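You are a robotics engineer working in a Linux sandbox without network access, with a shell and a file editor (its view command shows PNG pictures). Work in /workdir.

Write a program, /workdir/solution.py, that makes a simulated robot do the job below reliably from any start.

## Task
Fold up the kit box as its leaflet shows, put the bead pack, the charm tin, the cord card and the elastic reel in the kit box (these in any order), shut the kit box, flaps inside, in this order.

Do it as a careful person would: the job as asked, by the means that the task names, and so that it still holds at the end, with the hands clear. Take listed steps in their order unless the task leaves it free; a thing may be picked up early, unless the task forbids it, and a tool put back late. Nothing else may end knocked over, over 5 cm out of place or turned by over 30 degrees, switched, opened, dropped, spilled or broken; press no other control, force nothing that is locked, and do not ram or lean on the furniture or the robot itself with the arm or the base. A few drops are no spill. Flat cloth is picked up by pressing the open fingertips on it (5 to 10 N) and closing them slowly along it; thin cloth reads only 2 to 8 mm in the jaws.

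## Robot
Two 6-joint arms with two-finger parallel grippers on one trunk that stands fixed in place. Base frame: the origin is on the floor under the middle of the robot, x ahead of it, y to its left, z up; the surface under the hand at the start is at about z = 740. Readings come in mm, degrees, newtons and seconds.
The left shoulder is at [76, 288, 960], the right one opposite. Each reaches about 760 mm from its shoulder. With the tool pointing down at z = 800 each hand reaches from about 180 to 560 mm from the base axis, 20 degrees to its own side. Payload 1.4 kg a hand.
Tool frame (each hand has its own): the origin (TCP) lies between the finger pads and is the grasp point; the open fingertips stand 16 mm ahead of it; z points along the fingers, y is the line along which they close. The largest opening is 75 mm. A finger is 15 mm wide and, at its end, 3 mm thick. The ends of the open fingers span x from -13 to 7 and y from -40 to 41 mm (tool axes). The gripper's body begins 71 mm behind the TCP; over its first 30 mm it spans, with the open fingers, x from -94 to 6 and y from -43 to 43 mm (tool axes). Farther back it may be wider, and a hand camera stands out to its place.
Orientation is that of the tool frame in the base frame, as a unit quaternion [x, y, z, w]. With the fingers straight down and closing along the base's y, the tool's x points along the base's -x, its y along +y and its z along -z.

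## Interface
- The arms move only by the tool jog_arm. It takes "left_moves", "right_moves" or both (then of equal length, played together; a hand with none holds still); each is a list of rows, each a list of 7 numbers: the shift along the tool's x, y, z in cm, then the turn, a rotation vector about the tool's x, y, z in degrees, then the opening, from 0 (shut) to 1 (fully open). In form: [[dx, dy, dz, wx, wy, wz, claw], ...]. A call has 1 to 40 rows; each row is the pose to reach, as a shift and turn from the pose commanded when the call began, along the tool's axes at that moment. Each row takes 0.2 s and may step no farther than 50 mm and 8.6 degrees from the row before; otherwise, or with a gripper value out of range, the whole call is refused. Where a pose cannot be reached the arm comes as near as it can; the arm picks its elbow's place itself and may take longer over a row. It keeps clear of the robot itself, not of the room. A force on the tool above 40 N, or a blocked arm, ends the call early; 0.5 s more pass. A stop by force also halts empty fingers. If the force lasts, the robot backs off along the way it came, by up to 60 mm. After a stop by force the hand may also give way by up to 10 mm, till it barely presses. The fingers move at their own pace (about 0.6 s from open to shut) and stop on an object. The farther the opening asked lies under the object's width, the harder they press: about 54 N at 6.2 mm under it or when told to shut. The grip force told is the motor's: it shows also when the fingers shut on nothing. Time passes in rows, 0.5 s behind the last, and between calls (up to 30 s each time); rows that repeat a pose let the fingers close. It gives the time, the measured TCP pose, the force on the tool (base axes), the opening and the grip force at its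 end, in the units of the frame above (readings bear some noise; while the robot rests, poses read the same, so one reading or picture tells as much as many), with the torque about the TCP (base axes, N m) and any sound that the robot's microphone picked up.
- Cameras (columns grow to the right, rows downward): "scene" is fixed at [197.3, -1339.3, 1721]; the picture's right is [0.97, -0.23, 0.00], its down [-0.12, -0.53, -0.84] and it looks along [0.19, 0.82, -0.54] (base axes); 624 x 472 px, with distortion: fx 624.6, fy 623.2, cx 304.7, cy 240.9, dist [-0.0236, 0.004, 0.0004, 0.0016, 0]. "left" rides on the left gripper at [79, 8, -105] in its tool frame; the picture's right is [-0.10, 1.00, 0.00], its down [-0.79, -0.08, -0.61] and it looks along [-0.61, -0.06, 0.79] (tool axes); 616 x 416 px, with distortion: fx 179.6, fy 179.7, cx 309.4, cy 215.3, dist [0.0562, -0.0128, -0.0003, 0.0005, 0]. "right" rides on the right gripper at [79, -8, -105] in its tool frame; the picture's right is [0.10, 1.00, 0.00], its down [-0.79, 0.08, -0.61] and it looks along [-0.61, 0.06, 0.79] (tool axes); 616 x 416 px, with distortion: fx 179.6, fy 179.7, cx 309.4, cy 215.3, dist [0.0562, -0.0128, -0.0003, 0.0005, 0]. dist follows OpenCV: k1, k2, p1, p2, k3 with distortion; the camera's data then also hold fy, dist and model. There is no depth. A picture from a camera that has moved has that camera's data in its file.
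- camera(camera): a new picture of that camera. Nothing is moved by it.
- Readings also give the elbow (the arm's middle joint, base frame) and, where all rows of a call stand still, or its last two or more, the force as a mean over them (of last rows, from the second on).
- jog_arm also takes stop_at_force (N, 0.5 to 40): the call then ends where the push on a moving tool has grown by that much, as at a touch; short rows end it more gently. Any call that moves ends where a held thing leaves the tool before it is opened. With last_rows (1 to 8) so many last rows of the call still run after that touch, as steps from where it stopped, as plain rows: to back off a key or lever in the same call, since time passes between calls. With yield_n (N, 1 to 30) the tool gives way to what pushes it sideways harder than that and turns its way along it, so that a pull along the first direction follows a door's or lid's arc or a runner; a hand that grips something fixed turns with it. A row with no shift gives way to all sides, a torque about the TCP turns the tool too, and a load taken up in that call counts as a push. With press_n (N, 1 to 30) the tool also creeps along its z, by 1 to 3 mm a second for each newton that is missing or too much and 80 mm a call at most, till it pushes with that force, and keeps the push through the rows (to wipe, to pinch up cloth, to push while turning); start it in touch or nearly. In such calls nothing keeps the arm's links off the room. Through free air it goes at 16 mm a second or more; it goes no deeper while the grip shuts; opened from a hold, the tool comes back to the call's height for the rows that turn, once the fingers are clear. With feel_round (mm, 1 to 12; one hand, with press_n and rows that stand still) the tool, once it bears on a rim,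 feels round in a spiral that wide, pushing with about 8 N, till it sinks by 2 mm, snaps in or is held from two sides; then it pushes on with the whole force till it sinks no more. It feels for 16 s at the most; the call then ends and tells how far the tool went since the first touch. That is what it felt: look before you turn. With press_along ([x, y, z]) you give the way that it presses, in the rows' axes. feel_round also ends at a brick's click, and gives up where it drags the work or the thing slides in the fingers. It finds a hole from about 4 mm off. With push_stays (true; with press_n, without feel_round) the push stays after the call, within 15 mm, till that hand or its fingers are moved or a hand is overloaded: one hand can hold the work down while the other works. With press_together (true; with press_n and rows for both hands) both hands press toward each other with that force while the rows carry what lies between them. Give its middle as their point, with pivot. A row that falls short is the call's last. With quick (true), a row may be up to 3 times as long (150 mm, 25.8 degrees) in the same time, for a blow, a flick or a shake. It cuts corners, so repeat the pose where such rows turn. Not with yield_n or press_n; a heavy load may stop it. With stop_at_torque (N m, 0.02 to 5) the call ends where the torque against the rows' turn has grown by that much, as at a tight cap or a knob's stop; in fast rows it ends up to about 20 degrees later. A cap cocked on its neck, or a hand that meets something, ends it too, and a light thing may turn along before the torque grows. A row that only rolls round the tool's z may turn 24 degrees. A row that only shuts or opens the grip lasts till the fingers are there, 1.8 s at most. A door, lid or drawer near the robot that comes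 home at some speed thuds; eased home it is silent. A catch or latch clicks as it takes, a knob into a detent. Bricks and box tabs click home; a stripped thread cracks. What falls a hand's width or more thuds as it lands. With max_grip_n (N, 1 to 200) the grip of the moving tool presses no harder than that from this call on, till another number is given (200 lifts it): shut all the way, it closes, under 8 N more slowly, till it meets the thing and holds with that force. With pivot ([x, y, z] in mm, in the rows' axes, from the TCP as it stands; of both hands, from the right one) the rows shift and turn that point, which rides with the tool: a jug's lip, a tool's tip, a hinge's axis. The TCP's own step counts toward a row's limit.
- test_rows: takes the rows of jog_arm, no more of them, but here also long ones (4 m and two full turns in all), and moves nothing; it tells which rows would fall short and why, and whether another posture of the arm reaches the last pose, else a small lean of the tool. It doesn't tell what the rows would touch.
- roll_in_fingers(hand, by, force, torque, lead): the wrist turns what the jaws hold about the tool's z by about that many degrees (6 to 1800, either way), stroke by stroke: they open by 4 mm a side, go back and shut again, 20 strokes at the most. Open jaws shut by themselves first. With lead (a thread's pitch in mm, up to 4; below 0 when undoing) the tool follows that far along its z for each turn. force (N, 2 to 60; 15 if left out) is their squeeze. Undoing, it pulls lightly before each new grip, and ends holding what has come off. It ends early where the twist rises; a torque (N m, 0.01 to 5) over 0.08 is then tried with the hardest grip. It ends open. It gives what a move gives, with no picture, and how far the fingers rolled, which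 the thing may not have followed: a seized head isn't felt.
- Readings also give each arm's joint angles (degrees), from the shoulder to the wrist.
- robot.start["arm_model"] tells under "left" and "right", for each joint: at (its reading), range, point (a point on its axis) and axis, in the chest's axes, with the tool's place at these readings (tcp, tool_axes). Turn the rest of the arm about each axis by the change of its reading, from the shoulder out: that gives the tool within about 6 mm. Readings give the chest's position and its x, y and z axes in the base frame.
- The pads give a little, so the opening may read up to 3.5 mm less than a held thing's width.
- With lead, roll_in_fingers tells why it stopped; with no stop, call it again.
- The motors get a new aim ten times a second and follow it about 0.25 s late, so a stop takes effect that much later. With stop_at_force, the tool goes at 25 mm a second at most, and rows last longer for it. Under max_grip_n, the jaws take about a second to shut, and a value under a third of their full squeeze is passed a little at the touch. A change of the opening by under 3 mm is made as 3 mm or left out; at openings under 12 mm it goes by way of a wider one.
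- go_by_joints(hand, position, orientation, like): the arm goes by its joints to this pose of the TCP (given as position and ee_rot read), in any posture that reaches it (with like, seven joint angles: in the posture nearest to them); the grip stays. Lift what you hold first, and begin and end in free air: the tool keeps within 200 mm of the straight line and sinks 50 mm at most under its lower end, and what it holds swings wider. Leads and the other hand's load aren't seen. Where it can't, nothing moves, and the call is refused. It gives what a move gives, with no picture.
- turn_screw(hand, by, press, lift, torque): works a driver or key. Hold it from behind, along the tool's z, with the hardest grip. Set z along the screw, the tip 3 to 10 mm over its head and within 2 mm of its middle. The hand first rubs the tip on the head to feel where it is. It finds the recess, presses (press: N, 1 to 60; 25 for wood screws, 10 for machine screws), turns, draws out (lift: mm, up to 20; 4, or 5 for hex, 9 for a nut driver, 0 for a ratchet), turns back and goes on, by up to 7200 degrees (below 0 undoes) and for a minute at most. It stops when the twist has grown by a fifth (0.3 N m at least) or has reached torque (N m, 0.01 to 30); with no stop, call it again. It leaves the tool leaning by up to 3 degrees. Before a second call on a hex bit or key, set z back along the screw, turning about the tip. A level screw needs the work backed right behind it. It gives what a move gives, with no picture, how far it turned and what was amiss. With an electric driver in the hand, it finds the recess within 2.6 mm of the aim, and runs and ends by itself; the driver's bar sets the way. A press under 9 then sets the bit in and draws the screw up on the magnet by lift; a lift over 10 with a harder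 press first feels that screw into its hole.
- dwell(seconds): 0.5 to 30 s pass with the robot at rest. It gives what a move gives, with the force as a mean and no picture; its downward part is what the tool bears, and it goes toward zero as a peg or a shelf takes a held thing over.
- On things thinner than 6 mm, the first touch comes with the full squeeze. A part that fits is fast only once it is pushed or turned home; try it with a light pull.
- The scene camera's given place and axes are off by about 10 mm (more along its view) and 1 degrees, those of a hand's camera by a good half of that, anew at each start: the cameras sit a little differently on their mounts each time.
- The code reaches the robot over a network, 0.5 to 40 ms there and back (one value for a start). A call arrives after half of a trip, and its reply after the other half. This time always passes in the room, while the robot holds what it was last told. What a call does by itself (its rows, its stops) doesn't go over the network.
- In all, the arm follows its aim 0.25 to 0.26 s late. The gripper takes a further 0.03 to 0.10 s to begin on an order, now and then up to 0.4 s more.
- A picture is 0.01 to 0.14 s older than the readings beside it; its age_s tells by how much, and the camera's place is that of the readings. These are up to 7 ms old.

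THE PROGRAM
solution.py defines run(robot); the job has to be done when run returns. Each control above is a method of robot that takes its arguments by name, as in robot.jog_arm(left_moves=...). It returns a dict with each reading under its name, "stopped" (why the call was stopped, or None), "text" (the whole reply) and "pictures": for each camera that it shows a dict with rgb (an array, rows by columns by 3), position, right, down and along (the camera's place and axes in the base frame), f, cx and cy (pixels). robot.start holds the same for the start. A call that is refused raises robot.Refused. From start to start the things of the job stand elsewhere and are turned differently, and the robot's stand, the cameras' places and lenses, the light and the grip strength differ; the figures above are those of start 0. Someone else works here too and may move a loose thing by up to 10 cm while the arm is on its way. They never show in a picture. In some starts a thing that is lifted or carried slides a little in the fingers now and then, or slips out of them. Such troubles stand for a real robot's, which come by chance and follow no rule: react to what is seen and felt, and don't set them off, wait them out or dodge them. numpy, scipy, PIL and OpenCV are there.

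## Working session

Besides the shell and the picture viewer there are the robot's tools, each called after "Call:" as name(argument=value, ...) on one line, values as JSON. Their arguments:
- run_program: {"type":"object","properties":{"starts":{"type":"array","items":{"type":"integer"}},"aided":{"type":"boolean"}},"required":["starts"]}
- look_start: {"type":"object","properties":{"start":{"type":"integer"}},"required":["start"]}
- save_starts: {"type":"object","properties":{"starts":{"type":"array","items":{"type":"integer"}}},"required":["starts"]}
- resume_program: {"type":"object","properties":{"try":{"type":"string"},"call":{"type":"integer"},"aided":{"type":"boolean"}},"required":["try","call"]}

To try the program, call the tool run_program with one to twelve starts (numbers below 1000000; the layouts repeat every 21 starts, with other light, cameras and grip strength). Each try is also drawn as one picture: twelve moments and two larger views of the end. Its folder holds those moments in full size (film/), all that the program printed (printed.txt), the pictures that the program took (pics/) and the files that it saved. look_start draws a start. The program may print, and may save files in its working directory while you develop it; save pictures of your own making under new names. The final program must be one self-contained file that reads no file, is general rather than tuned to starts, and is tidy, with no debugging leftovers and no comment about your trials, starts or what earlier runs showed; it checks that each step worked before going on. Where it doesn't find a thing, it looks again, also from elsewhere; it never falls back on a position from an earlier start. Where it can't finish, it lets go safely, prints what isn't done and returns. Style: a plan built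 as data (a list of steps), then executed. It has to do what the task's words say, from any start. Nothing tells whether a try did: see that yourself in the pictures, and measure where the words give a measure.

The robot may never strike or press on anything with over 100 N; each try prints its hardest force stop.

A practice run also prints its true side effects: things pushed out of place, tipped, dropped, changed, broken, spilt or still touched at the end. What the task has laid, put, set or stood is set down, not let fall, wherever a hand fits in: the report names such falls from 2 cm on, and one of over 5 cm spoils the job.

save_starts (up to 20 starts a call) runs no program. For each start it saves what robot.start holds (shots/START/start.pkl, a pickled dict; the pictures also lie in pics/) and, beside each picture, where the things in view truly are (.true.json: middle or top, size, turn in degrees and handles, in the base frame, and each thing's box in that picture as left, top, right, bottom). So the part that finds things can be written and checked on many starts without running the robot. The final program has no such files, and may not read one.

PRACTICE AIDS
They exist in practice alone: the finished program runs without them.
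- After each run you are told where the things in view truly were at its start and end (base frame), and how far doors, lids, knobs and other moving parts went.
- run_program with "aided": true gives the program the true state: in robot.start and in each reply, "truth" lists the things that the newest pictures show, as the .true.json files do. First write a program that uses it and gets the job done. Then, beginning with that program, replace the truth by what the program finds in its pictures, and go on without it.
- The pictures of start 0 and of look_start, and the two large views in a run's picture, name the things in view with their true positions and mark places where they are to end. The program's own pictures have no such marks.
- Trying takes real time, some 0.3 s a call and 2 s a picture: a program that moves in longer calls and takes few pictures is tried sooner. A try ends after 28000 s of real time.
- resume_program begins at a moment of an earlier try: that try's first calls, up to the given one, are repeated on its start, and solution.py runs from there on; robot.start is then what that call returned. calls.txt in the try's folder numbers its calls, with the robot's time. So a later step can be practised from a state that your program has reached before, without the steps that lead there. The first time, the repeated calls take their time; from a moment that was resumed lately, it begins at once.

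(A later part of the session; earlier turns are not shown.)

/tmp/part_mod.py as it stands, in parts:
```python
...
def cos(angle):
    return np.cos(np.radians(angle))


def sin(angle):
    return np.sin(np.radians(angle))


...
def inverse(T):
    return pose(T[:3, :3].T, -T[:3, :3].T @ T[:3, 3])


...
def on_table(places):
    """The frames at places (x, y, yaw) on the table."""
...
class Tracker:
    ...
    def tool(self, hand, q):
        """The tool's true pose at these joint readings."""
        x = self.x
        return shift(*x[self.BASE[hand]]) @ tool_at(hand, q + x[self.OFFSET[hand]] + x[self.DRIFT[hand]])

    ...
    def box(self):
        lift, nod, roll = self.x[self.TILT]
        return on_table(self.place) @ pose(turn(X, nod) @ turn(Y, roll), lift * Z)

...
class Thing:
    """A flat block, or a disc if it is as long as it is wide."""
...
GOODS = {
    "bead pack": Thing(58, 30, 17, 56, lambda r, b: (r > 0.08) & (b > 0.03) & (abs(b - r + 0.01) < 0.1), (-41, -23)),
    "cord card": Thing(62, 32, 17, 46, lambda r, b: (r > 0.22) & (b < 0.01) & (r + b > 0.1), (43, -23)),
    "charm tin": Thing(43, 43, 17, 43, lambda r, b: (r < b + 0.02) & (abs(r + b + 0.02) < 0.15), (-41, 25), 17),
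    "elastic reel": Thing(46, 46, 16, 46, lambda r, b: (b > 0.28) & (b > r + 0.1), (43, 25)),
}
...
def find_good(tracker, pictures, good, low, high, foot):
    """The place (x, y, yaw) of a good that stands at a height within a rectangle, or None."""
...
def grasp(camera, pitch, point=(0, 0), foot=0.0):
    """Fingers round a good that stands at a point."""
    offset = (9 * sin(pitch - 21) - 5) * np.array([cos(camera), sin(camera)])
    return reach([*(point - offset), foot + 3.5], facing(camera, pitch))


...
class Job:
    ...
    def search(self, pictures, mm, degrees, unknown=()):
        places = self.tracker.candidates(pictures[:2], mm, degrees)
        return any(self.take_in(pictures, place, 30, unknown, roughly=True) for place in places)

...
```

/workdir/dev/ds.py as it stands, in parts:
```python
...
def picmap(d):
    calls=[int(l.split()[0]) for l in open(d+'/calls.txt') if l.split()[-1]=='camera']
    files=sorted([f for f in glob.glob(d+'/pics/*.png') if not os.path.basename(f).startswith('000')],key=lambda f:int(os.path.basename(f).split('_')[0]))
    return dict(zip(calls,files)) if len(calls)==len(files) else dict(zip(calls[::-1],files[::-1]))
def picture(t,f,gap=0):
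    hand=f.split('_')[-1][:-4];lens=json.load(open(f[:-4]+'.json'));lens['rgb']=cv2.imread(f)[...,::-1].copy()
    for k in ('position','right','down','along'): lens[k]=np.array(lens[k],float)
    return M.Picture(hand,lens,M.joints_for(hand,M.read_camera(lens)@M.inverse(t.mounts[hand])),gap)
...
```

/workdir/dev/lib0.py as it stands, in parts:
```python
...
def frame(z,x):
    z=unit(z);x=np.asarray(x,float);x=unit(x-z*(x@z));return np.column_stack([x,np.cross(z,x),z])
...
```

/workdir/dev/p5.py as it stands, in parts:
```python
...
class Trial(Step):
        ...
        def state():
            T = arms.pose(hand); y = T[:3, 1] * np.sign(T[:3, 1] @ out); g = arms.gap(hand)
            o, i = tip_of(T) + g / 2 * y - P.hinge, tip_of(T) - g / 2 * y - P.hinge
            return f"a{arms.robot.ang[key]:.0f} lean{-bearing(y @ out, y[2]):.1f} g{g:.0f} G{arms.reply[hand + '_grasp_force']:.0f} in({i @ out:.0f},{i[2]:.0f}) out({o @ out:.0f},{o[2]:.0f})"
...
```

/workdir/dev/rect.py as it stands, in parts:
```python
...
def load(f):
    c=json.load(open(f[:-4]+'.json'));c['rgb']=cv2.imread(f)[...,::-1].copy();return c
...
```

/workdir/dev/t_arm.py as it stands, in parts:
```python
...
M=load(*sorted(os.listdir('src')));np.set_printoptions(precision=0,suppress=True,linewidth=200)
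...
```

```bash
cd /workdir && grep -n "find_good" -l src/*.py; cat src/e_scene.py; grep -n "GOODS =" -B25 -A10 src/*.py | cut -d- -f3- | head -70; cat dev/placed.py dev/ds.py dev/t_spots.py; ls runs | tail -60
```

```text
src/e_scene.py
src/h_job.py
# ---------------------------------------------------------------- the table and the goods

LEAFLET_HEIGHT = 320.0


@dataclass
class Thing:
    """A flat block, or a disc if it is as long as it is wide."""
    length: float
    width: float
    height: float
    coloured: float         # the length of the part that has its colour
    colour: object = None   # tells its pixels by their tint
    slot: tuple = None      # its place in the box
    lowest: float = 3.0     # the colour shows from this height up; shiny sides mirror what is round them

    @property
    def round(self):
        return self.length == self.width

    def distance(self, points, place, length):
        """How far points lie outside its outline."""
        local = (points[..., :2] - place[:2]) @ turn(Z, place[2])[:2, :2]
        if self.round:
            return norm(local) - self.width / 2
        beyond = abs(local) - (length / 2, self.width / 2)
        return norm(np.maximum(beyond, 0)) + np.minimum(beyond.max(-1), 0)

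    def match(self, votes, points, yaws):
        """The place at which its outline best parts high votes within from low ones without, and how well."""
        cell = points[1, 0, 0] - points[0, 0, 0]
        count = int((np.hypot(self.length, self.width) / 2 + 10) / cell)
        across, scores = cell * np.arange(-count, count + 1), []
        for yaw in yaws:
            beyond = self.distance(grid(across, across), (0, 0, yaw), self.coloured).reshape(len(across), -1)
            inside = np.clip(0.5 - beyond / cell, 0, 1)
            around = (1 - inside) * (beyond < 9)
            stencil = (inside / inside.sum() - around / around.sum()) / 2
            scores.append(cv2.filter2D(votes, -1, stencil, borderType=cv2.BORDER_CONSTANT))
        score = np.max(scores)
        k, i, j = np.median(np.argwhere(np.array(scores) >= score - 0.004), 0).round().astype(int)
        return np.array([*points[i, j, :2], yaws[k]]), score


BOARD = Thing(290, 100, 6, 290)
GOODS = {
    "bead pack": Thing(58, 30, 17, 56, lambda r, b: (r > 0.08) & (b > 0.03) & (abs(b - r + 0.01) < 0.1), (-41, -23)),
    "cord card": Thing(62, 32, 17, 46, lambda r, b: (r > 0.22) & (b < 0.01) & (r + b > 0.1), (43, -23)),
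    "charm tin": Thing(43, 43, 17, 43, lambda r, b: (r < b + 0.02) & (abs(r + b + 0.02) < 0.15), (-41, 25), 17),
    "elastic reel": Thing(46, 46, 16, 46, lambda r, b: (b > 0.28) & (b > r + 0.1), (43, 25)),
}


def patch(low, high, cell, height=0.0):
    """A grid of points at a height over the table."""
    xs, ys = (np.arange(a, b, cell) for a, b in zip(low, high))
    return grid(xs, ys, [TABLE + height]).reshape(len(xs), len(ys), 3)


def from_above(tracker, pictures, masks, points, heights=(0.0,)):
    """Votes from -1 to 1 on whether masks show over points at all these heights; 0 where nothing is seen."""
    total, count = 0.0, 1e-9
    for picture, mask in zip(pictures, masks):
        camera, layer = tracker.camera(picture), np.where(tracker.own_gripper(picture), np.nan, 2.0 * mask - 1)
        values = np.min([picture.sample(layer, picture.project(camera, points + z * Z), np.nan, 1) for z in heights], 0)
        weights = np.isfinite(values) * (200 / norm(points - camera[:3, 3])) ** 3
        total, count = total + weights * np.nan_to_num(values), count + weights
    return total / count * (count > 0.02)


def find_good(tracker, pictures, good, low, high, foot):
    """The place (x, y, yaw) of a good that stands at a height within a rectangle, or None."""
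    masks, yaws = [], np.arange(0, 180, 15.0)
    for picture in pictures:
        coloured = opened(good.colour(picture.red, picture.blue) & ~tracker.own_gripper(picture), 3)
        gleaming = (picture.blue > 0.06) & (picture.rgb[..., 1] > 140) & grown(opened(coloured, 7), 41)
        masks.append(~opened(~(coloured | gleaming), 15))
    for cell in (2.0, 1.0):
        points = patch(low, high, cell, foot)
        votes = from_above(tracker, pictures, masks, points, (good.lowest, good.height))
        place, score = good.match(votes, points, [0.0] if good.round else yaws)
        low, high, yaws = place[:2] - 50, place[:2] + 50, place[2] + np.arange(-14, 15, 2.0)
    return place if score > 0.42 else None


class Table:
    """The mat, and how far points stay from what lies on it and stands round it."""

    def __init__(self, tracker, pictures):
        points = patch((100, -600), (1000, 800), 4.0)
        local = apply(inverse(tracker.box()), points)
        blank = grown(np.any([panel.covers(local) for panel in PANELS.values()], 0), 7)
        votes = from_above(tracker, pictures, [p.mat for p in pictures], points)
        mat = opened(votes > 0, 3)
        parts = ndimage.label(mat | blank)[0]
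        mat &= parts == parts[blank].max()
        xs, ys = points[mat.sum(1) > 20, 0, 0], points[0, mat.sum(0) > 12, 1]
        self.low, self.high = np.array([xs[0], ys[0]]), np.array([xs[-1], ys[-1]])
        inside = ((points[..., :2] > self.low) & (points[..., :2] < self.high)).all(-1)
        self.board = BOARD.match(np.where(inside & ~blank, -votes, -1.0), points, np.arange(0, 180, 3.0))[0]
        self.goods = {}

    def foot(self, place):
        """How high over the table a good stands at a place."""
        return BOARD.height * (BOARD.distance(place, self.board, BOARD.length) < 0)

    def from_edge(self, points):
        """How far points lie within the table's near and right edges."""
        return (points[..., :2] - self.low).min(-1) + 15

    def room(self, points, but=None):
        """The distance of points from the leaflet and the tools behind the mat, and from the goods.

        The board counts too, unless a good is left out in order to take it.
        """
        solids = [((self.high + (-30, 70) - points[..., :2]).min(-1), LEAFLET_HEIGHT)]
        solids += [(GOODS[name].distance(points, place, GOODS[name].length), self.foot(place) + GOODS[name].height)
                   for name, place in self.goods.items() if name != but]
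        if not but:
            solids.append((BOARD.distance(points, self.board, BOARD.length), BOARD.height))
        aside = np.array([solid[0] for solid in solids])
        above = np.array([points[..., 2] - TABLE - solid[1] for solid in solids])
        return np.where((aside > 0) & (above > 0), np.hypot(aside, above), np.maximum(aside, above)).min(0)


    def distance(self, points, place, length):
        """How far points lie outside its outline."""
        local = (points[..., :2] - place[:2]) @ turn(Z, place[2])[:2, :2]
        if self.round:
            return norm(local) - self.width / 2
        beyond = abs(local) - (length / 2, self.width / 2)
        return norm(np.maximum(beyond, 0)) + np.minimum(beyond.max(-1), 0)

    def match(self, votes, points, yaws):
        """The place at which its outline best parts high votes within from low ones without, and how well."""
        cell = points[1, 0, 0] - points[0, 0, 0]
        count = int((np.hypot(self.length, self.width) / 2 + 10) / cell)
        across, scores = cell * np.arange(-count, count + 1), []
        for yaw in yaws:
            beyond = self.distance(grid(across, across), (0, 0, yaw), self.coloured).reshape(len(across), -1)
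            inside = np.clip(0.5 - beyond / cell, 0, 1)
            around = (1 - inside) * (beyond < 9)
            stencil = (inside / inside.sum() - around / around.sum()) / 2
            scores.append(cv2.filter2D(votes, -1, stencil, borderType=cv2.BORDER_CONSTANT))
        score = np.max(scores)
        k, i, j = np.median(np.argwhere(np.array(scores) >= score - 0.004), 0).round().astype(int)
        return np.array([*points[i, j, :2], yaws[k]]), score


BOARD = Thing(290, 100, 6, 290)
src/e_scene.py:46:GOODS = {
    "bead pack": Thing(58, 30, 17, 56, lambda r, b: (r > 0.08) & (b > 0.03) & (abs(b - r + 0.01) < 0.1), (-41, -23)),
    "cord card": Thing(62, 32, 17, 46, lambda r, b: (r > 0.22) & (b < 0.01) & (r + b > 0.1), (43, -23)),
    "charm tin": Thing(43, 43, 17, 43, lambda r, b: (r < b + 0.02) & (abs(r + b + 0.02) < 0.15), (-41, 25), 17),
    "elastic reel": Thing(46, 46, 16, 46, lambda r, b: (b > 0.28) & (b > r + 0.1), (43, 25)),
}


def patch(low, high, cell, height=0.0):
    """A grid of points at a height over the table."""
    xs, ys = (np.arange(a, b, cell) for a, b in zip(low, high))
"where the goods were set down, in the box frame: placed.py RUNS"
import re,glob,sys,numpy as np
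K={'pack':'bead pack','card':'cord card','tin':'charm tin','reel':'elastic reel'};R={k:[] for k in K}
for r in sys.argv[1:]:
    for d in sorted(glob.glob(f'runs/{int(r):03d}_start*')):
        try: L=open(d+'/log.txt').read().split('\n')
        except: continue
        pos={};box=None;team=''
        for l in L:
            if m:=re.search(r'spot (\w+ \w+) .*true ([-\d,]+)',l): pos.setdefault(m[1],np.array(m[2].split(','),float)[:2])
            if m:=re.search(r'place\(([-\d,]+)\) off\(([-\d,]+);([-\d.]+)',l): box=np.array(m[1].split(','),float);off=np.array(m[2].split(','),float)
            if m:=re.search(r"team@\d+ \[\('(.)', \[(\d+), (\d+)\]\)\]",l): team=f'{m[1]}{m[2]}'
            for k,x in re.findall(r'MOVED +(?:m )?(pack|card|tin|reel)\(([-\d,]+)\)',l):
                if K[k] not in pos: continue
                x=np.array(x.split(','),float);pos[K[k]]=pos[K[k]]+x
                if np.hypot(*x)>60 and 'set_down' in l:
                    a=np.radians(box[2]);v=pos[K[k]]-box[:2];v=np.array([v@(np.cos(a),np.sin(a)),v@(-np.sin(a),np.cos(a))])-off[:2]
                    if abs(v).max()<80: R[k].append((team,d[-3:],*v))
for k,A in R.items():
    for t in sorted({a[0] for a in A}):
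        B=np.array([a[2:] for a in A if a[0]==t]);print(k,t,len(B),'mean',B.mean(0).round(),'sd',B.std(0).round(1),'min',B.min(0).round(),'max',B.max(0).round())
"scan cases from run logs: tracker, pictures, ranges' names, true angles"
import sys,re,os,json,pickle,glob;sys.path.insert(0,'dev')
from t_arm import *
SH={"LS":"left side","RS":"right side","lfe":"left front ear","rfe":"right front ear","lbe":"left back ear","rbe":"right back ear","fw":"front wall","wt":"wall top","iw":"inner wall","bw":"back wall","lid":"lid","flap":"flap","lw":"left wing","rw":"right wing"}
def picmap(d):
    calls=[int(l.split()[0]) for l in open(d+'/calls.txt') if l.split()[-1]=='camera']
    files=sorted([f for f in glob.glob(d+'/pics/*.png') if not os.path.basename(f).startswith('000')],key=lambda f:int(os.path.basename(f).split('_')[0]))
    return dict(zip(calls,files)) if len(calls)==len(files) else dict(zip(calls[::-1],files[::-1]))
def picture(t,f,gap=0):
    hand=f.split('_')[-1][:-4];lens=json.load(open(f[:-4]+'.json'));lens['rgb']=cv2.imread(f)[...,::-1].copy()
    for k in ('position','right','down','along'): lens[k]=np.array(lens[k],float)
    return M.Picture(hand,lens,M.joints_for(hand,M.read_camera(lens)@M.inverse(t.mounts[hand])),gap)
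def cases(r,s):
    d=f'runs/{r:03d}_start{s}';P=picmap(d);S=pickle.load(open(d+'/state.pkl','rb'));true={};out=[];look=None
    for l in open(d+'/log.txt'):
        if l[0].isdigit():
            true.update({SH[n]:float(v) for n,v in re.findall(r' (\w+)=(-?\d+)',l) if n in SH})
        m=re.match(r'   look@(\d+) ok n(\d+) .*place\(([-\d,]+)\)',l)
        if m: look=int(m[1]),int(m[2]),list(map(float,m[3].split(',')))
        if l.startswith('   scanned') and look:
            got={SH[n]:(float(a),float(b)) for n,a,b in re.findall(r'(\w+)=(-?\d+)\((-?\d+)\)',l)}
            true.update({n:b for n,(a,b) in got.items() if b>-90})
            c=min(S,key=lambda c:abs(c-look[0]+0.5));b=max([k for k in S if k<look[0]] or [c])
            out.append(dict(r=r,s=s,call=look[0],files=[P[k] for k in range(look[0]-look[1]+1,look[0]+1)],place=look[2],got=got,true=dict(true),snap=c,before=b))
    return out
def setup(c):
    j=state(c['r'],c['s'],c['snap']);t=j.tracker;t.expect_angles({n:c['true'].get(n,0) for n in M.CREASES},2.0)
    pics=[picture(t,f) for f in c['files']];t.expect_place(c['place'],4,2)
    for p in pics: t.move_on(p);t.update(p,list(c['got']))
    return t,pics
if __name__=='__main__':
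    C=[c for r in (69,72) for d in sorted(glob.glob(f'runs/{r:03d}_start*')) if os.path.exists(d+'/state.pkl') for c in cases(r,int(d.split('start')[1]))]
    pickle.dump(C,open('dev/cases.pkl','wb'));print(len(C))
    for i,c in enumerate(C):
        if any(abs(a-b)>9 and b>-90 for a,b in c['got'].values()): print(i,c['r'],c['s'],c['call'],{n:v for n,v in c['got'].items()})
"replay all sightings of goods: t_spots.py [names]"
from ds import *
from multiprocessing import Pool
def collect():
    out=[]
    for r in (84,87,97,105):
        for d in sorted(glob.glob(f'runs/{r:03d}_start*')):
            if not os.path.exists(d+'/state.pkl'): continue
            s=int(d.split('start')[1]);S=sorted(pickle.load(open(d+'/state.pkl','rb')));P=picmap(d);last=None;seen=set()
            for l in open(d+'/log.txt'):
                if l[0].isdigit(): last=l
                m=re.match(r'   spot (\w+ \w+) \S+ (?:s\S+ )?true ([-\d,]+)',l)
                if not m: continue
                n=int(last.split()[0]);who=last.split()[1]
                if n<=14: kind,calls='survey',[c for c in P if c<=14]
                elif 'travel' in who: kind,calls='far',[n+1,n+2]
                elif 'set_down' in who: kind,calls='box',[n+1]
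                elif 'F(' in last: continue
                else: kind,calls='close',[n+1]
                if (m[1],n) in seen or any(c not in P for c in calls): continue
                seen.add((m[1],n))
                snap=max([c for c in S if c<=n] or S[:1]) if kind!='far' else min([c for c in S if c>=n] or S[-1:])
                out.append(dict(r=r,s=s,n=n,name=m[1],kind=kind,files=[P[c] for c in calls],snap=snap,true=np.array(m[2].split(','),float),gap=75 if kind!='box' else float(re.search(r'g(\d+)',last)[1])))
    return out
def setup(c):
    j=state(c['r'],c['s'],c['snap']);return j,[picture(j.tracker,f,c['gap']) for f in c['files']]
score=[0];inner=M.Thing.match
def match(*a): r=inner(*a);score[0]=r;return r
M.Thing.match=match
def one(c):
    j,pics=setup(c);g=M.GOODS[c['name']]
    j.spot(c['name'],pics,None if c['kind'] in('survey','far') else c['true'],3.0*(c['kind']=='box'))
    return M.norm(score[0][0][:2]-c['true'][:2]),score[0][1]
if __name__=='__main__':
    C=collect();pickle.dump(C,open('dev/spots.pkl','wb'))
    for name in M.GOODS:
        if sys.argv[1:] and name.split()[0] not in sys.argv[1:]: continue
        I=[i for i,c in enumerate(C) if c['name']==name]
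        with Pool(2) as P: R=P.map(one,[C[i] for i in I])
        for kind in('survey','far','close','box'):
            A=[(i,*r) for i,r in zip(I,R) if C[i]['kind']==kind]
            if A: print(name,kind,len(A),'err %.1f'%np.median([a[1] for a in A]),'score',np.percentile([100*a[2] for a in A],[5,25,50]),' '.join(f'{i}:{C[i]["s"]}/{e:.0f}mm/{s:.2f}' for i,e,s in A if e>16 or s<0.5))
094_start309
095_start309
096_start309
097_start315
097_start316
097_start317
097_start318
097_start319
097_start320
097_start321
097_start322
097_start323
097_start324
097_start325
097_start326
098_start327
098_start328
098_start329
098_start330
098_start331
098_start332
098_start333
098_start334
098_start335
098_start336
098_start337
098_start338
099_start335
100_start335
101_start335
102_start335
103_start335
104_start335
105_start329
105_start339
105_start340
105_start341
105_start342
105_start343
105_start344
105_start345
105_start346
105_start347
105_start348
105_start349
106_start310
107_start310
108_start344
109_start350
109_start351
109_start352
109_start353
109_start354
109_start355
109_start356
109_start357
109_start358
109_start359
109_start360
109_start361
```

```bash
cd /workdir && grep -n "^def grasp" -A16 src/g_strokes.py; grep -n "def pose\|def aim\|def lag\|def tip\|def picture\|def laden" -A8 src/d_motion.py; grep -n "def camera\|def own_gripper\|def tool\|def box" -A12 src/c_vision.py; cat dev/t_arm.py | head -40; grep -n "cord card" runs/105_start339/log.txt | head; python3 dev/placed.py 87 97 105
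```

```text
108:def grasp(camera, pitch, point=(0, 0), foot=0.0):
109-    """Fingers round a good that stands at a point."""
110-    offset = (9 * sin(pitch - 21) - 5) * np.array([cos(camera), sin(camera)])
111-    return reach([*(point - offset), foot + 3.5], facing(camera, pitch))
112-
113-
114-def side_grips():
115-    """Ways to slide the box by its left side without touching the ears."""
116-    ears = card_points({"left side": 90, "left front ear": 90, "left back ear": 90}, ["left side"])
117-    grips = parts("left", on_side, [()], ["left"], (270, 90), (10, -15), (10, -15, 30), gap=48)
118-    return [(part,) for part in clear_of(ears, grips, 11)]
119-
120-
121-def flat_grips():
122-    """Ways to slide the flat blank under two fingertips, pressed on its ears or wings."""
123-    spots = [np.array([s * x, y]) for s in (-1, 1) for x, y in ((118, -86), (118, 86), (108, 178))]
124-    teams = []
55:    def laden(self, hand):
56-        """Whether the fingers are told to shut and something thicker than card keeps them open."""
57-        return self.arm[hand].gap == 0 and self.gap(hand) > 20
58-
59:    def pose(self, hand):
60-        return inverse(self.frame) @ self.tracker.tool(hand, self.joints(hand))
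61-
62:    def aim(self, hand):
63-        return inverse(self.frame) @ self.tracker.tool(hand, self.arm[hand].target)
64-
65:    def tip(self, hand):
66-        return tip_of(self.pose(hand))
67-
68:    def lag(self, hand):
69-        """The way from the tip to where it should be."""
70-        return tip_of(self.aim(hand)) - self.tip(hand)
71-
72-    def push(self, hand):
73-        return self.frame[:3, :3].T @ self.arm[hand].push
74-
75-    def compliance(self, hand):
76-        """How far the tip moves per newton along each axis."""
--
246:    def picture(self, hand):
247-        lens = self.robot.camera(camera=hand)["pictures"][hand]
248-        flex = joints_for(hand, read_tool(self.reply, hand)) - self.joints(hand)
249-        return Picture(hand, lens, joints_for(hand, read_camera(lens) @ inverse(self.tracker.mounts[hand])) - flex,
250-                       self.gap(hand))
251-
252-
173:    def tool(self, hand, q):
174-        """The tool's true pose at these joint readings."""
175-        x = self.x
176-        return shift(*x[self.BASE[hand]]) @ tool_at(hand, q + x[self.OFFSET[hand]] + x[self.DRIFT[hand]])
177-
178-    def joints(self, hand, T):
179-        """The joint readings at which the tool truly has these poses."""
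180-        x = self.x
181-        return joints_for(hand, shift(*-x[self.BASE[hand]]) @ T) - x[self.OFFSET[hand]] - x[self.DRIFT[hand]]
182-
183-    def mount(self, hand):
184-        offset, angles = np.split(self.x[self.MOUNT[hand]], 2)
185-        return self.mounts[hand] @ pose(turn(unit(angles), norm(angles)), offset)
--
187:    def camera(self, picture):
188-        return self.tool(picture.hand, picture.q) @ self.mount(picture.hand)
189-
190:    def own_gripper(self, picture):
191-        """The pixels that the gripper under the camera covers."""
192-        half = picture.gap / 2
193-        finger = [(x, half + y, z) for x, y, z in ((8, -2, 18), (8, 5, 18), (-8, -2, 18), (-8, 5, 18),
194-                                                   (8, -2, -71), (8, 26, -71), (-94, -2, -71), (-94, 26, -71))]
195-        mask = np.zeros(picture.mat.shape, "u1")
196-        for corners in (finger, np.array(finger) * (1, -1, 1), grid((-96, 12), (-46, 46), (-62, -101))):
197-            pixels = picture.project(self.mount(picture.hand), np.array(corners, float))
198-            cv2.fillConvexPoly(mask, cv2.convexHull(pixels[np.isfinite(pixels[:, 0])].astype("i4")), 1)
199-        return mask > 0
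200-
201:    def box(self):
202-        lift, nod, roll = self.x[self.TILT]
203-        return on_table(self.place) @ pose(turn(X, nod) @ turn(Y, roll), lift * Z)
204-
205-    def panels(self, angles=None):
206-        return self.box() @ np.array(list(fold({**self.angles, **(angles or {})}).values()))
207-
208-    def outline(self, picture, places, chosen):
209-        """The rim points of chosen panels at which the picture should show the pink ending."""
210-        camera = self.camera(picture)
211-        eye, keep = camera[:3, 3], chosen[RIM_OWNER]
212-        owners, cut = RIM_OWNER[keep], RIM_CUT[keep]
213-        points = carried(places, owners, RIM_POINT[keep])
import sys;sys.path.insert(0,'dev')
from show import *
import os,pickle
M=load(*sorted(os.listdir('src')));np.set_printoptions(precision=0,suppress=True,linewidth=200)
def state(r,s,c):
    S=pickle.loads(pickle.load(open(f'runs/{r:03d}_start{s}/state.pkl','rb'))[c])
    j=M.Job.__new__(M.Job);j.tracker=M.Tracker.__new__(M.Tracker);j.tracker.__dict__=S['tracker'];j.table=M.Table.__new__(M.Table);j.table.__dict__=S['table'];j.planner=M.Planner(j.tracker,j.table);return j
if __name__=='__main__':
    j=state(69,3,207);F=M.on_table(j.tracker.place)
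    L=F@M.pressing((-35,0),180,32,10,1,45);R=F@M.shift(z=78)@M.on_front_ear('right',10,10,-5)
    for h,T in (('left',L),('right',R)):
        q=j.tracker.joints(h,T);c=M.arm_chain(h,q)[2];print(h,q,c[1:5],M.apply(T,M.BALLS[h][9,:3]))
    print(M.hands_apart(L,R))
    for s,c,a in ((5,104,(0,32,32,-1)),(7,106,(0,32,32,-1))):
        j=state(69,s,c);F=M.on_table(j.tracker.place);T=F@M.pressing((35,0),*a);q=j.tracker.joints('right',T);print(q,M.give('right',q,-10*M.Z),M.strain('right',q,-12*M.Z))
7:   spot cord card 373,-118,47 s0.75 true 375,-119,46
502:== 12 put the cord card in the box @484 793s real 1515s
507:   spot cord card 375,-117,47 s0.79 true 376,-118,47
509:   spot cord card 375,-116,47 s0.77 true 376,-118,47
512:   spot cord card 375,-116,47 s0.79 true 376,-118,47
pack r180 3 mean [-51. -25.] sd [0.1 3.5] min [-51. -30.] max [-50. -21.]
pack r270 33 mean [-44. -25.] sd [3.7 5.4] min [-50. -34.] max [-36. -12.]
card l270 3 mean [ 37. -17.] sd [2.2 1.5] min [ 35. -19.] max [ 40. -15.]
card r180 2 mean [ 35. -27.] sd [3.9 1.5] min [ 31. -29.] max [ 39. -26.]
card r270 30 mean [ 40. -27.] sd [3.2 3.7] min [ 32. -34.] max [ 46. -21.]
tin r270 35 mean [-42.  27.] sd [3.5 3.9] min [-52.  15.] max [-35.  33.]
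reel l270 3 mean [36. 28.] sd [1.9 1.3] min [34. 26.] max [38. 29.]
reel r270 32 mean [41. 23.] sd [3.5 4.4] min [33.  9.] max [47. 31.]
```

```bash
cd /workdir && awk '/spot cord card/{c++} c>=2' runs/105_start339/log.txt | grep -n "" | cut -c1-200 | grep -A42 -m1 "take" | head -70; ls runs/109_start350 runs/105_start339; ls runs/109_start350/pics | wc -l
```

```text
4:491 take/go_to R(3,-200,28)e(-1,-2,-2)g75
5:492 p2172/take R(2,-200,6)e(-2,-5,6)F(0,0,-2)g75
6:   spot cord card 375,-116,47 s0.79 true 376,-118,47
7:493 p2172/take R(7,-196,18)e(2,-1,-1)g75
8:494 p2172/take R(5,-198,5)e(0,-2,-1)g75
9:495 p2172/take R(4,-200,5)e(-1,-4,-2)g62G11
10:496 p2176 R(6,-199,66)e(2,-1,0)g62G10
11:497 p2178/travel L(-115,210,196)e(1,1,-1)g40 R(41,-30,63)e(-2,-2,-2)g62G11
12:   look@498 ok n1 fit60,63 place(418,79,-15) off(-1,1,0;0.7)
13:499 p2181 R(43,-27,55)e(0,1,-1)g62G11
14:500 p2182/set_down R(41,-28,11)e(-2,0,-1)g62G10
15:501 p2182/set_down R(42,-29,2)e(-3,-1,-1)F(0,0,-2)g62G11
16:502 p2182/set_down R(42,-29,2)e(-1,0,-0)g71 MOVED  card(77,160)
17:503 set_down/rise R(40,-31,98)e(-1,-2,-2)g71
18:== 13 put the charm tin in the box @503 825s real 1571s
19:   team@503 [('r', [270, 21])] margin 11
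20:504 take/rise R(39,-30,101)e(-1,0,1)g71
21:505 take/travel L(-119,209,196)e(1,1,-1)g40 R(77,-243,104)e(1,1,-1)g75
22:506 seen_from/go_to R(77,-243,94)e(0,0,-1)g75
23:   spot charm tin 432,-175,0 s0.95 true 429,-171,47
24:508 seen_from/go_to R(80,-246,49)e(-2,0,-2)g75
25:   spot charm tin 432,-176,0 s0.95 true 429,-171,47
26:510 take/go_to R(80,-248,27)e(-2,-1,-2)g67
27:511 p2172/take R(80,-248,5)e(-4,-2,4)F(0,0,-2)g67
28:   spot charm tin 431,-174,0 s0.94 true 429,-171,47
29:512 p2172/take R(82,-245,17)e(0,-1,-0)g67
30:513 p2172/take R(82,-245,4)e(0,-1,-1)g67
31:514 p2172/take R(78,-246,4)e(-4,-2,-2)g42G15
32:515 p2176 R(78,-245,64)e(-2,0,-1)g42G14
33:516 p2178/travel L(-164,298,196)e(1,1,-1)g40 R(-46,19,62)e(-5,-1,-3)g42G14
34:   look@517 ok n1 fit79,101 place(419,79,-15) off(0,-1,0;-0.4)
35:518 p2181 R(-45,20,54)e(-4,0,-1)g42G15
36:519 p2182/set_down R(-46,19,10)e(-5,-1,-3)g42G15
37:520 p2182/set_down R(-40,21,3)e(-5,-1,1)F(0,0,-2)g42G14
38:521 p2182/set_down R(-40,21,3)e(-1,1,-1)g51 MOVED m tin(-39,288)
39:522 set_down/rise R(-41,20,96)e(-1,-1,-4)g51
40:== 14 put the elastic reel in the box @522 850s real 1615s
41:   team@522 [('r', [270, 30])] margin 10
42:523 take/rise R(-40,20,99)e(1,0,-1)g51
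43:524 take/travel L(-119,208,195)e(0,0,-1)g40 R(-59,-168,105)e(0,1,1)g75
44:525 seen_from/go_to R(-59,-171,92)e(0,-1,-3)g75
45:   spot elastic reel 323,-72,0 s0.93 true 323,-68,47
46:527 seen_from/go_to R(-54,-175,48)e(-1,-1,-4)g75
runs/105_start339:
calls.txt
film
film.png
leads.pkl
log.txt
pics
printed.txt
solution.py
state.pkl

runs/109_start350:
calls.txt
film
film.png
pics
printed.txt
solution.py
256
```

```bash
cd /workdir && cat > dev/t_held.py <<'EOF'
"in-hand offset of held goods against where they landed: t_held.py RUNS"
from ds import *
from multiprocessing import Pool
K={'pack':'bead pack','card':'cord card','tin':'charm tin','reel':'elastic reel'}
def collect(runs):
    out=[]
    for r in runs:
        for d in sorted(glob.glob(f'runs/{r:03d}_start*')):
            if not os.path.exists(d+'/state.pkl'): continue
            s=int(d.split('start')[1]);S=sorted(pickle.load(open(d+'/state.pkl','rb')));P=picmap(d)
            pos={};box=None;team=None;look=None;gap=0
            for l in open(d+'/log.txt'):
                if m:=re.search(r'spot (\w+ \w+) .*true ([-\d,]+)',l): pos.setdefault(m[1],np.array(m[2].split(','),float)[:2])
                if m:=re.search(r'look@(\d+) .*place\(([-\d,]+)\) off\(([-\d,]+);([-\d.]+)',l):
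                    look=int(m[1]);box=np.array(m[2].split(','),float);off=np.array(m[3].split(','),float)
                if m:=re.search(r"team@\d+ \[\('(.)', \[(\d+), (\d+)\]\)\]",l): team=(m[1],int(m[2]),int(m[3]))
                if m:=re.search(r'g(\d+)G',l): gap=int(m[1])
                for k,x in re.findall(r'MOVED +(?:m )?(pack|card|tin|reel)\(([-\d,]+)\)',l):
                    if K[k] not in pos: continue
                    x=np.array(x.split(','),float);pos[K[k]]=pos[K[k]]+x
                    if np.hypot(*x)>60 and 'set_down' in l:
                        a=np.radians(box[2]);v=pos[K[k]]-box[:2];v=np.array([v@(np.cos(a),np.sin(a)),v@(-np.sin(a),np.cos(a))])-off[:2]
                        if abs(v).max()<80 and look in P:
                            out.append(dict(r=r,s=s,name=K[k],team=team,file=P[look],gap=gap,v=v,place=box,snap=min([c for c in S if c>=look] or S[-1:])))
    return out
score=[0];inner=M.Thing.match
def match(*a): r=inner(*a);score[0]=r;return r
M.Thing.match=match
def held(t,pic,good,camera,pitch,frame):
    G=t.tool(pic.hand,pic.q)@M.inverse(M.grasp(camera,pitch))
    p=M.find_good(t,[pic],good,G[:2,3]-50,G[:2,3]+50,G[2,3]-M.TABLE)
    p=score[0][0]
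    return frame[:2,:2].T@(p[:2]-G[:2,3]),score[0][1],p[2]
def one(c):
    j=state(c['r'],c['s'],c['snap']);t=j.tracker;pic=picture(t,c['file'],c['gap'])
    return held(t,pic,M.GOODS[c['name']],*c['team'][1:],M.on_table(c['place']))
if __name__=='__main__':
    C=collect(map(int,sys.argv[1:]))
    with Pool(2) as P: R=P.map(one,C)
    pickle.dump((C,R),open('dev/held.pkl','wb'));np.set_printoptions(precision=1)
    for name,g in M.GOODS.items():
        for tm in sorted({c['team'][:2] for c in C if c['name']==name}):
            I=[i for i,c in enumerate(C) if c['name']==name and c['team'][:2]==tm]
            E=np.array([C[i]['v']-g.slot for i in I]);O=np.array([R[i][0] for i in I]);S=np.array([R[i][1] for i in I])
            print(name,tm,len(I),'landed',E.mean(0),E.std(0),'seen',O.mean(0),O.std(0),'rest',(E-O).mean(0),(E-O).std(0),'score',np.percentile(100*S,[0,25,50]))
EOF
time python3 dev/t_held.py 87 97 105
```

```text
bead pack ('r', 180) 3 landed [-9.6 -2.4] [0.1 3.5] seen [ 0.9 -4.6] [7.6 8.5] rest [-10.5   2.2] [7.6 8.6] score [22.4 32.4 42.4]
bead pack ('r', 270) 33 landed [-2.8 -2.4] [3.7 5.4] seen [-0.8  5.5] [16.  6.] rest [-2.  -7.9] [15.7  6.3] score [25.3 31.9 49. ]
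cord card ('l', 270) 3 landed [-5.7  5.9] [2.2 1.5] seen [21.6  1.1] [14.4  1.7] rest [-27.3   4.9] [12.9  2.9] score [28.3 31.1 33.9]
cord card ('r', 180) 2 landed [-8.1 -4.1] [3.9 1.5] seen [10.6  1.8] [ 2.4 13.9] rest [-18.8  -5.9] [ 1.5 15.4] score [33.5 34.  34.5]
cord card ('r', 270) 30 landed [-3.  -3.8] [3.2 3.7] seen [-11.3  -5.1] [15.7  7.4] rest [8.3 1.3] [16.3  8.1] score [27.6 34.8 42.5]
charm tin ('r', 270) 35 landed [-1.   2.1] [3.5 3.9] seen [-0.1  6.2] [1.6 4.9] rest [-0.9 -4.2] [4.  6.3] score [32.4 56.  60.8]
elastic reel ('l', 270) 3 landed [-6.6  2.6] [1.9 1.3] seen [-3.4 -1.1] [15.1  1.2] rest [-3.2  3.6] [16.6  0.4] score [32.7 41.7 50.7]
elastic reel ('r', 270) 32 landed [-2.3 -1.6] [3.5 4.4] seen [1.5 2.3] [6.  6.7] rest [-3.9 -3.9] [6.1 8.1] score [33.9 44.8 50.1]
real	0m15.006s
user	0m23.318s
sys	0m1.344s
```

```bash
cd /workdir && cat > dev/t_held2.py <<'EOF'
from ds import *
C,R=pickle.load(open('dev/held.pkl','rb'))
rows=[]
for name,g in M.GOODS.items():
    I=[i for i,c in enumerate(C) if c['name']==name and c['team'][:2]==('r',270)]
    I.sort(key=lambda i:C[i]['v'][1]);I=[I[0],I[len(I)//3],I[2*len(I)//3],I[-1]];row=[]
    for i in I:
        c=C[i];im=cv2.imread(c['file'])[100:340,170:450].copy()
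        cv2.putText(im,f"{c['s']} p{c['team'][2]} dy{c['v'][1]-g.slot[1]:.0f} seen{R[i][0][1]:.0f}",(3,14),0,0.5,(0,255,255),1);row.append(im)
    rows.append(np.hstack(row))
cv2.imwrite('v/held.png',np.vstack(rows))
EOF
python3 dev/t_held2.py
```

```text
(no output)
```

View /workdir/v/held.png

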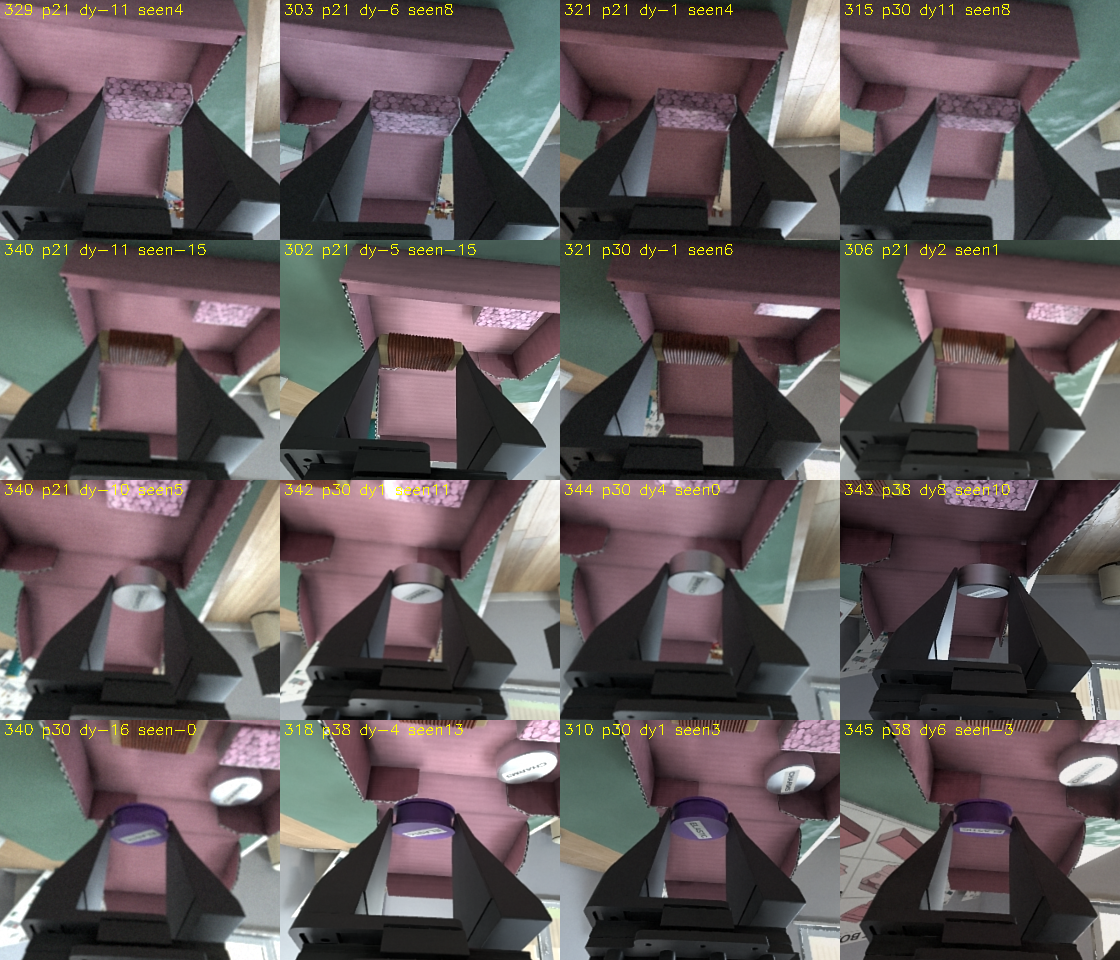

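```bash
cd /workdir; cmp solution.py runs/109_start361/solution.py && echo "identical to the file of the last run"; grep -nE "^(import|from) " solution.py; echo "-- leftovers:"; grep -nE "open\(|pickle|np\.load|imread|imwrite|truth|aided|TODO|debug|start [0-9]|run [0-9]{2,}" solution.py; echo "-- prints:"; grep -n "print(" solution.py; sed -n '/^PLAN/,$p' solution.py; python3 -c "import solution; print('imports ok', len(solution.PLAN), 'steps')"
```

```text
identical to the file of the last run
7:import itertools
8:from dataclasses import dataclass, field
9:from functools import partial
11:import cv2
12:import numpy as np
13:from scipy import ndimage, optimize, sparse
14:from scipy.spatial import cKDTree
15:from scipy.spatial.transform import Rotation
-- leftovers:
-- prints:
935:                print(f"the {hand} arm is out of step: {refusal}")
2342:            print(f"{steps[0].title}: {trouble}")
2355:        print(f"Giving up: {trouble}. Not done: {'; '.join(step.title for step in todo)}.")
2360:        print(f"The hands may not be clear: {trouble}.")
PLAN = [
    FoldUp("left side", 160, 85, 12, (0, 25, -25)), FoldUp("right side", 160, 85, 12, (0, 25, -25)),
    FoldBackEar("left"), FoldFrontEar("left"), FoldBackEar("right"), FoldFrontEar("right"),
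    LockFront(),
    FoldUp("flap", 108, 58, 6, (0, 35, -35)),
    FoldUp("left wing", 167, 98, 6, (0, -12, 12), folds=2), FoldUp("right wing", 167, 98, 6, (0, -12, 12), folds=2),
    RaiseLid(),
    Pack("bead pack"), Pack("cord card"), Pack("charm tin"), Pack("elastic reel"),
    Shut(),
]
ATTEMPTS = 5
TROUBLES = (Failed, ValueError, IndexError)     # where pictures show too little, a fit may also have no solution


def attempt(job, steps):
    """Do the first of these steps and give those that it has undone.

    If it fails, look how things stand and try again, in another way if there is one.
    """
    team = ()
    for tried in range(ATTEMPTS):
        try:
            if tried:
                job.let_go()
                if steps[0].take_stock(job):
                    return []
            team = job.make_ready(steps)
            return steps[0].perform(job, *team) or []
        except TROUBLES as trouble:
            print(f"{steps[0].title}: {trouble}")
            for part in team:
                part.cost += 1.5
    raise Failed(f"{ATTEMPTS} tries did not do it")


def run(robot):
    job, todo = Job(robot), list(PLAN)
    try:
        job.survey()
        while todo:
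            todo[:1] = attempt(job, todo)
    except TROUBLES as trouble:
        print(f"Giving up: {trouble}. Not done: {'; '.join(step.title for step in todo)}.")
    try:
        job.let_go()
        job.arms.rise(*HANDS, height=170)
    except Failed as trouble:
        print(f"The hands may not be clear: {trouble}.")
imports ok 16 steps
```

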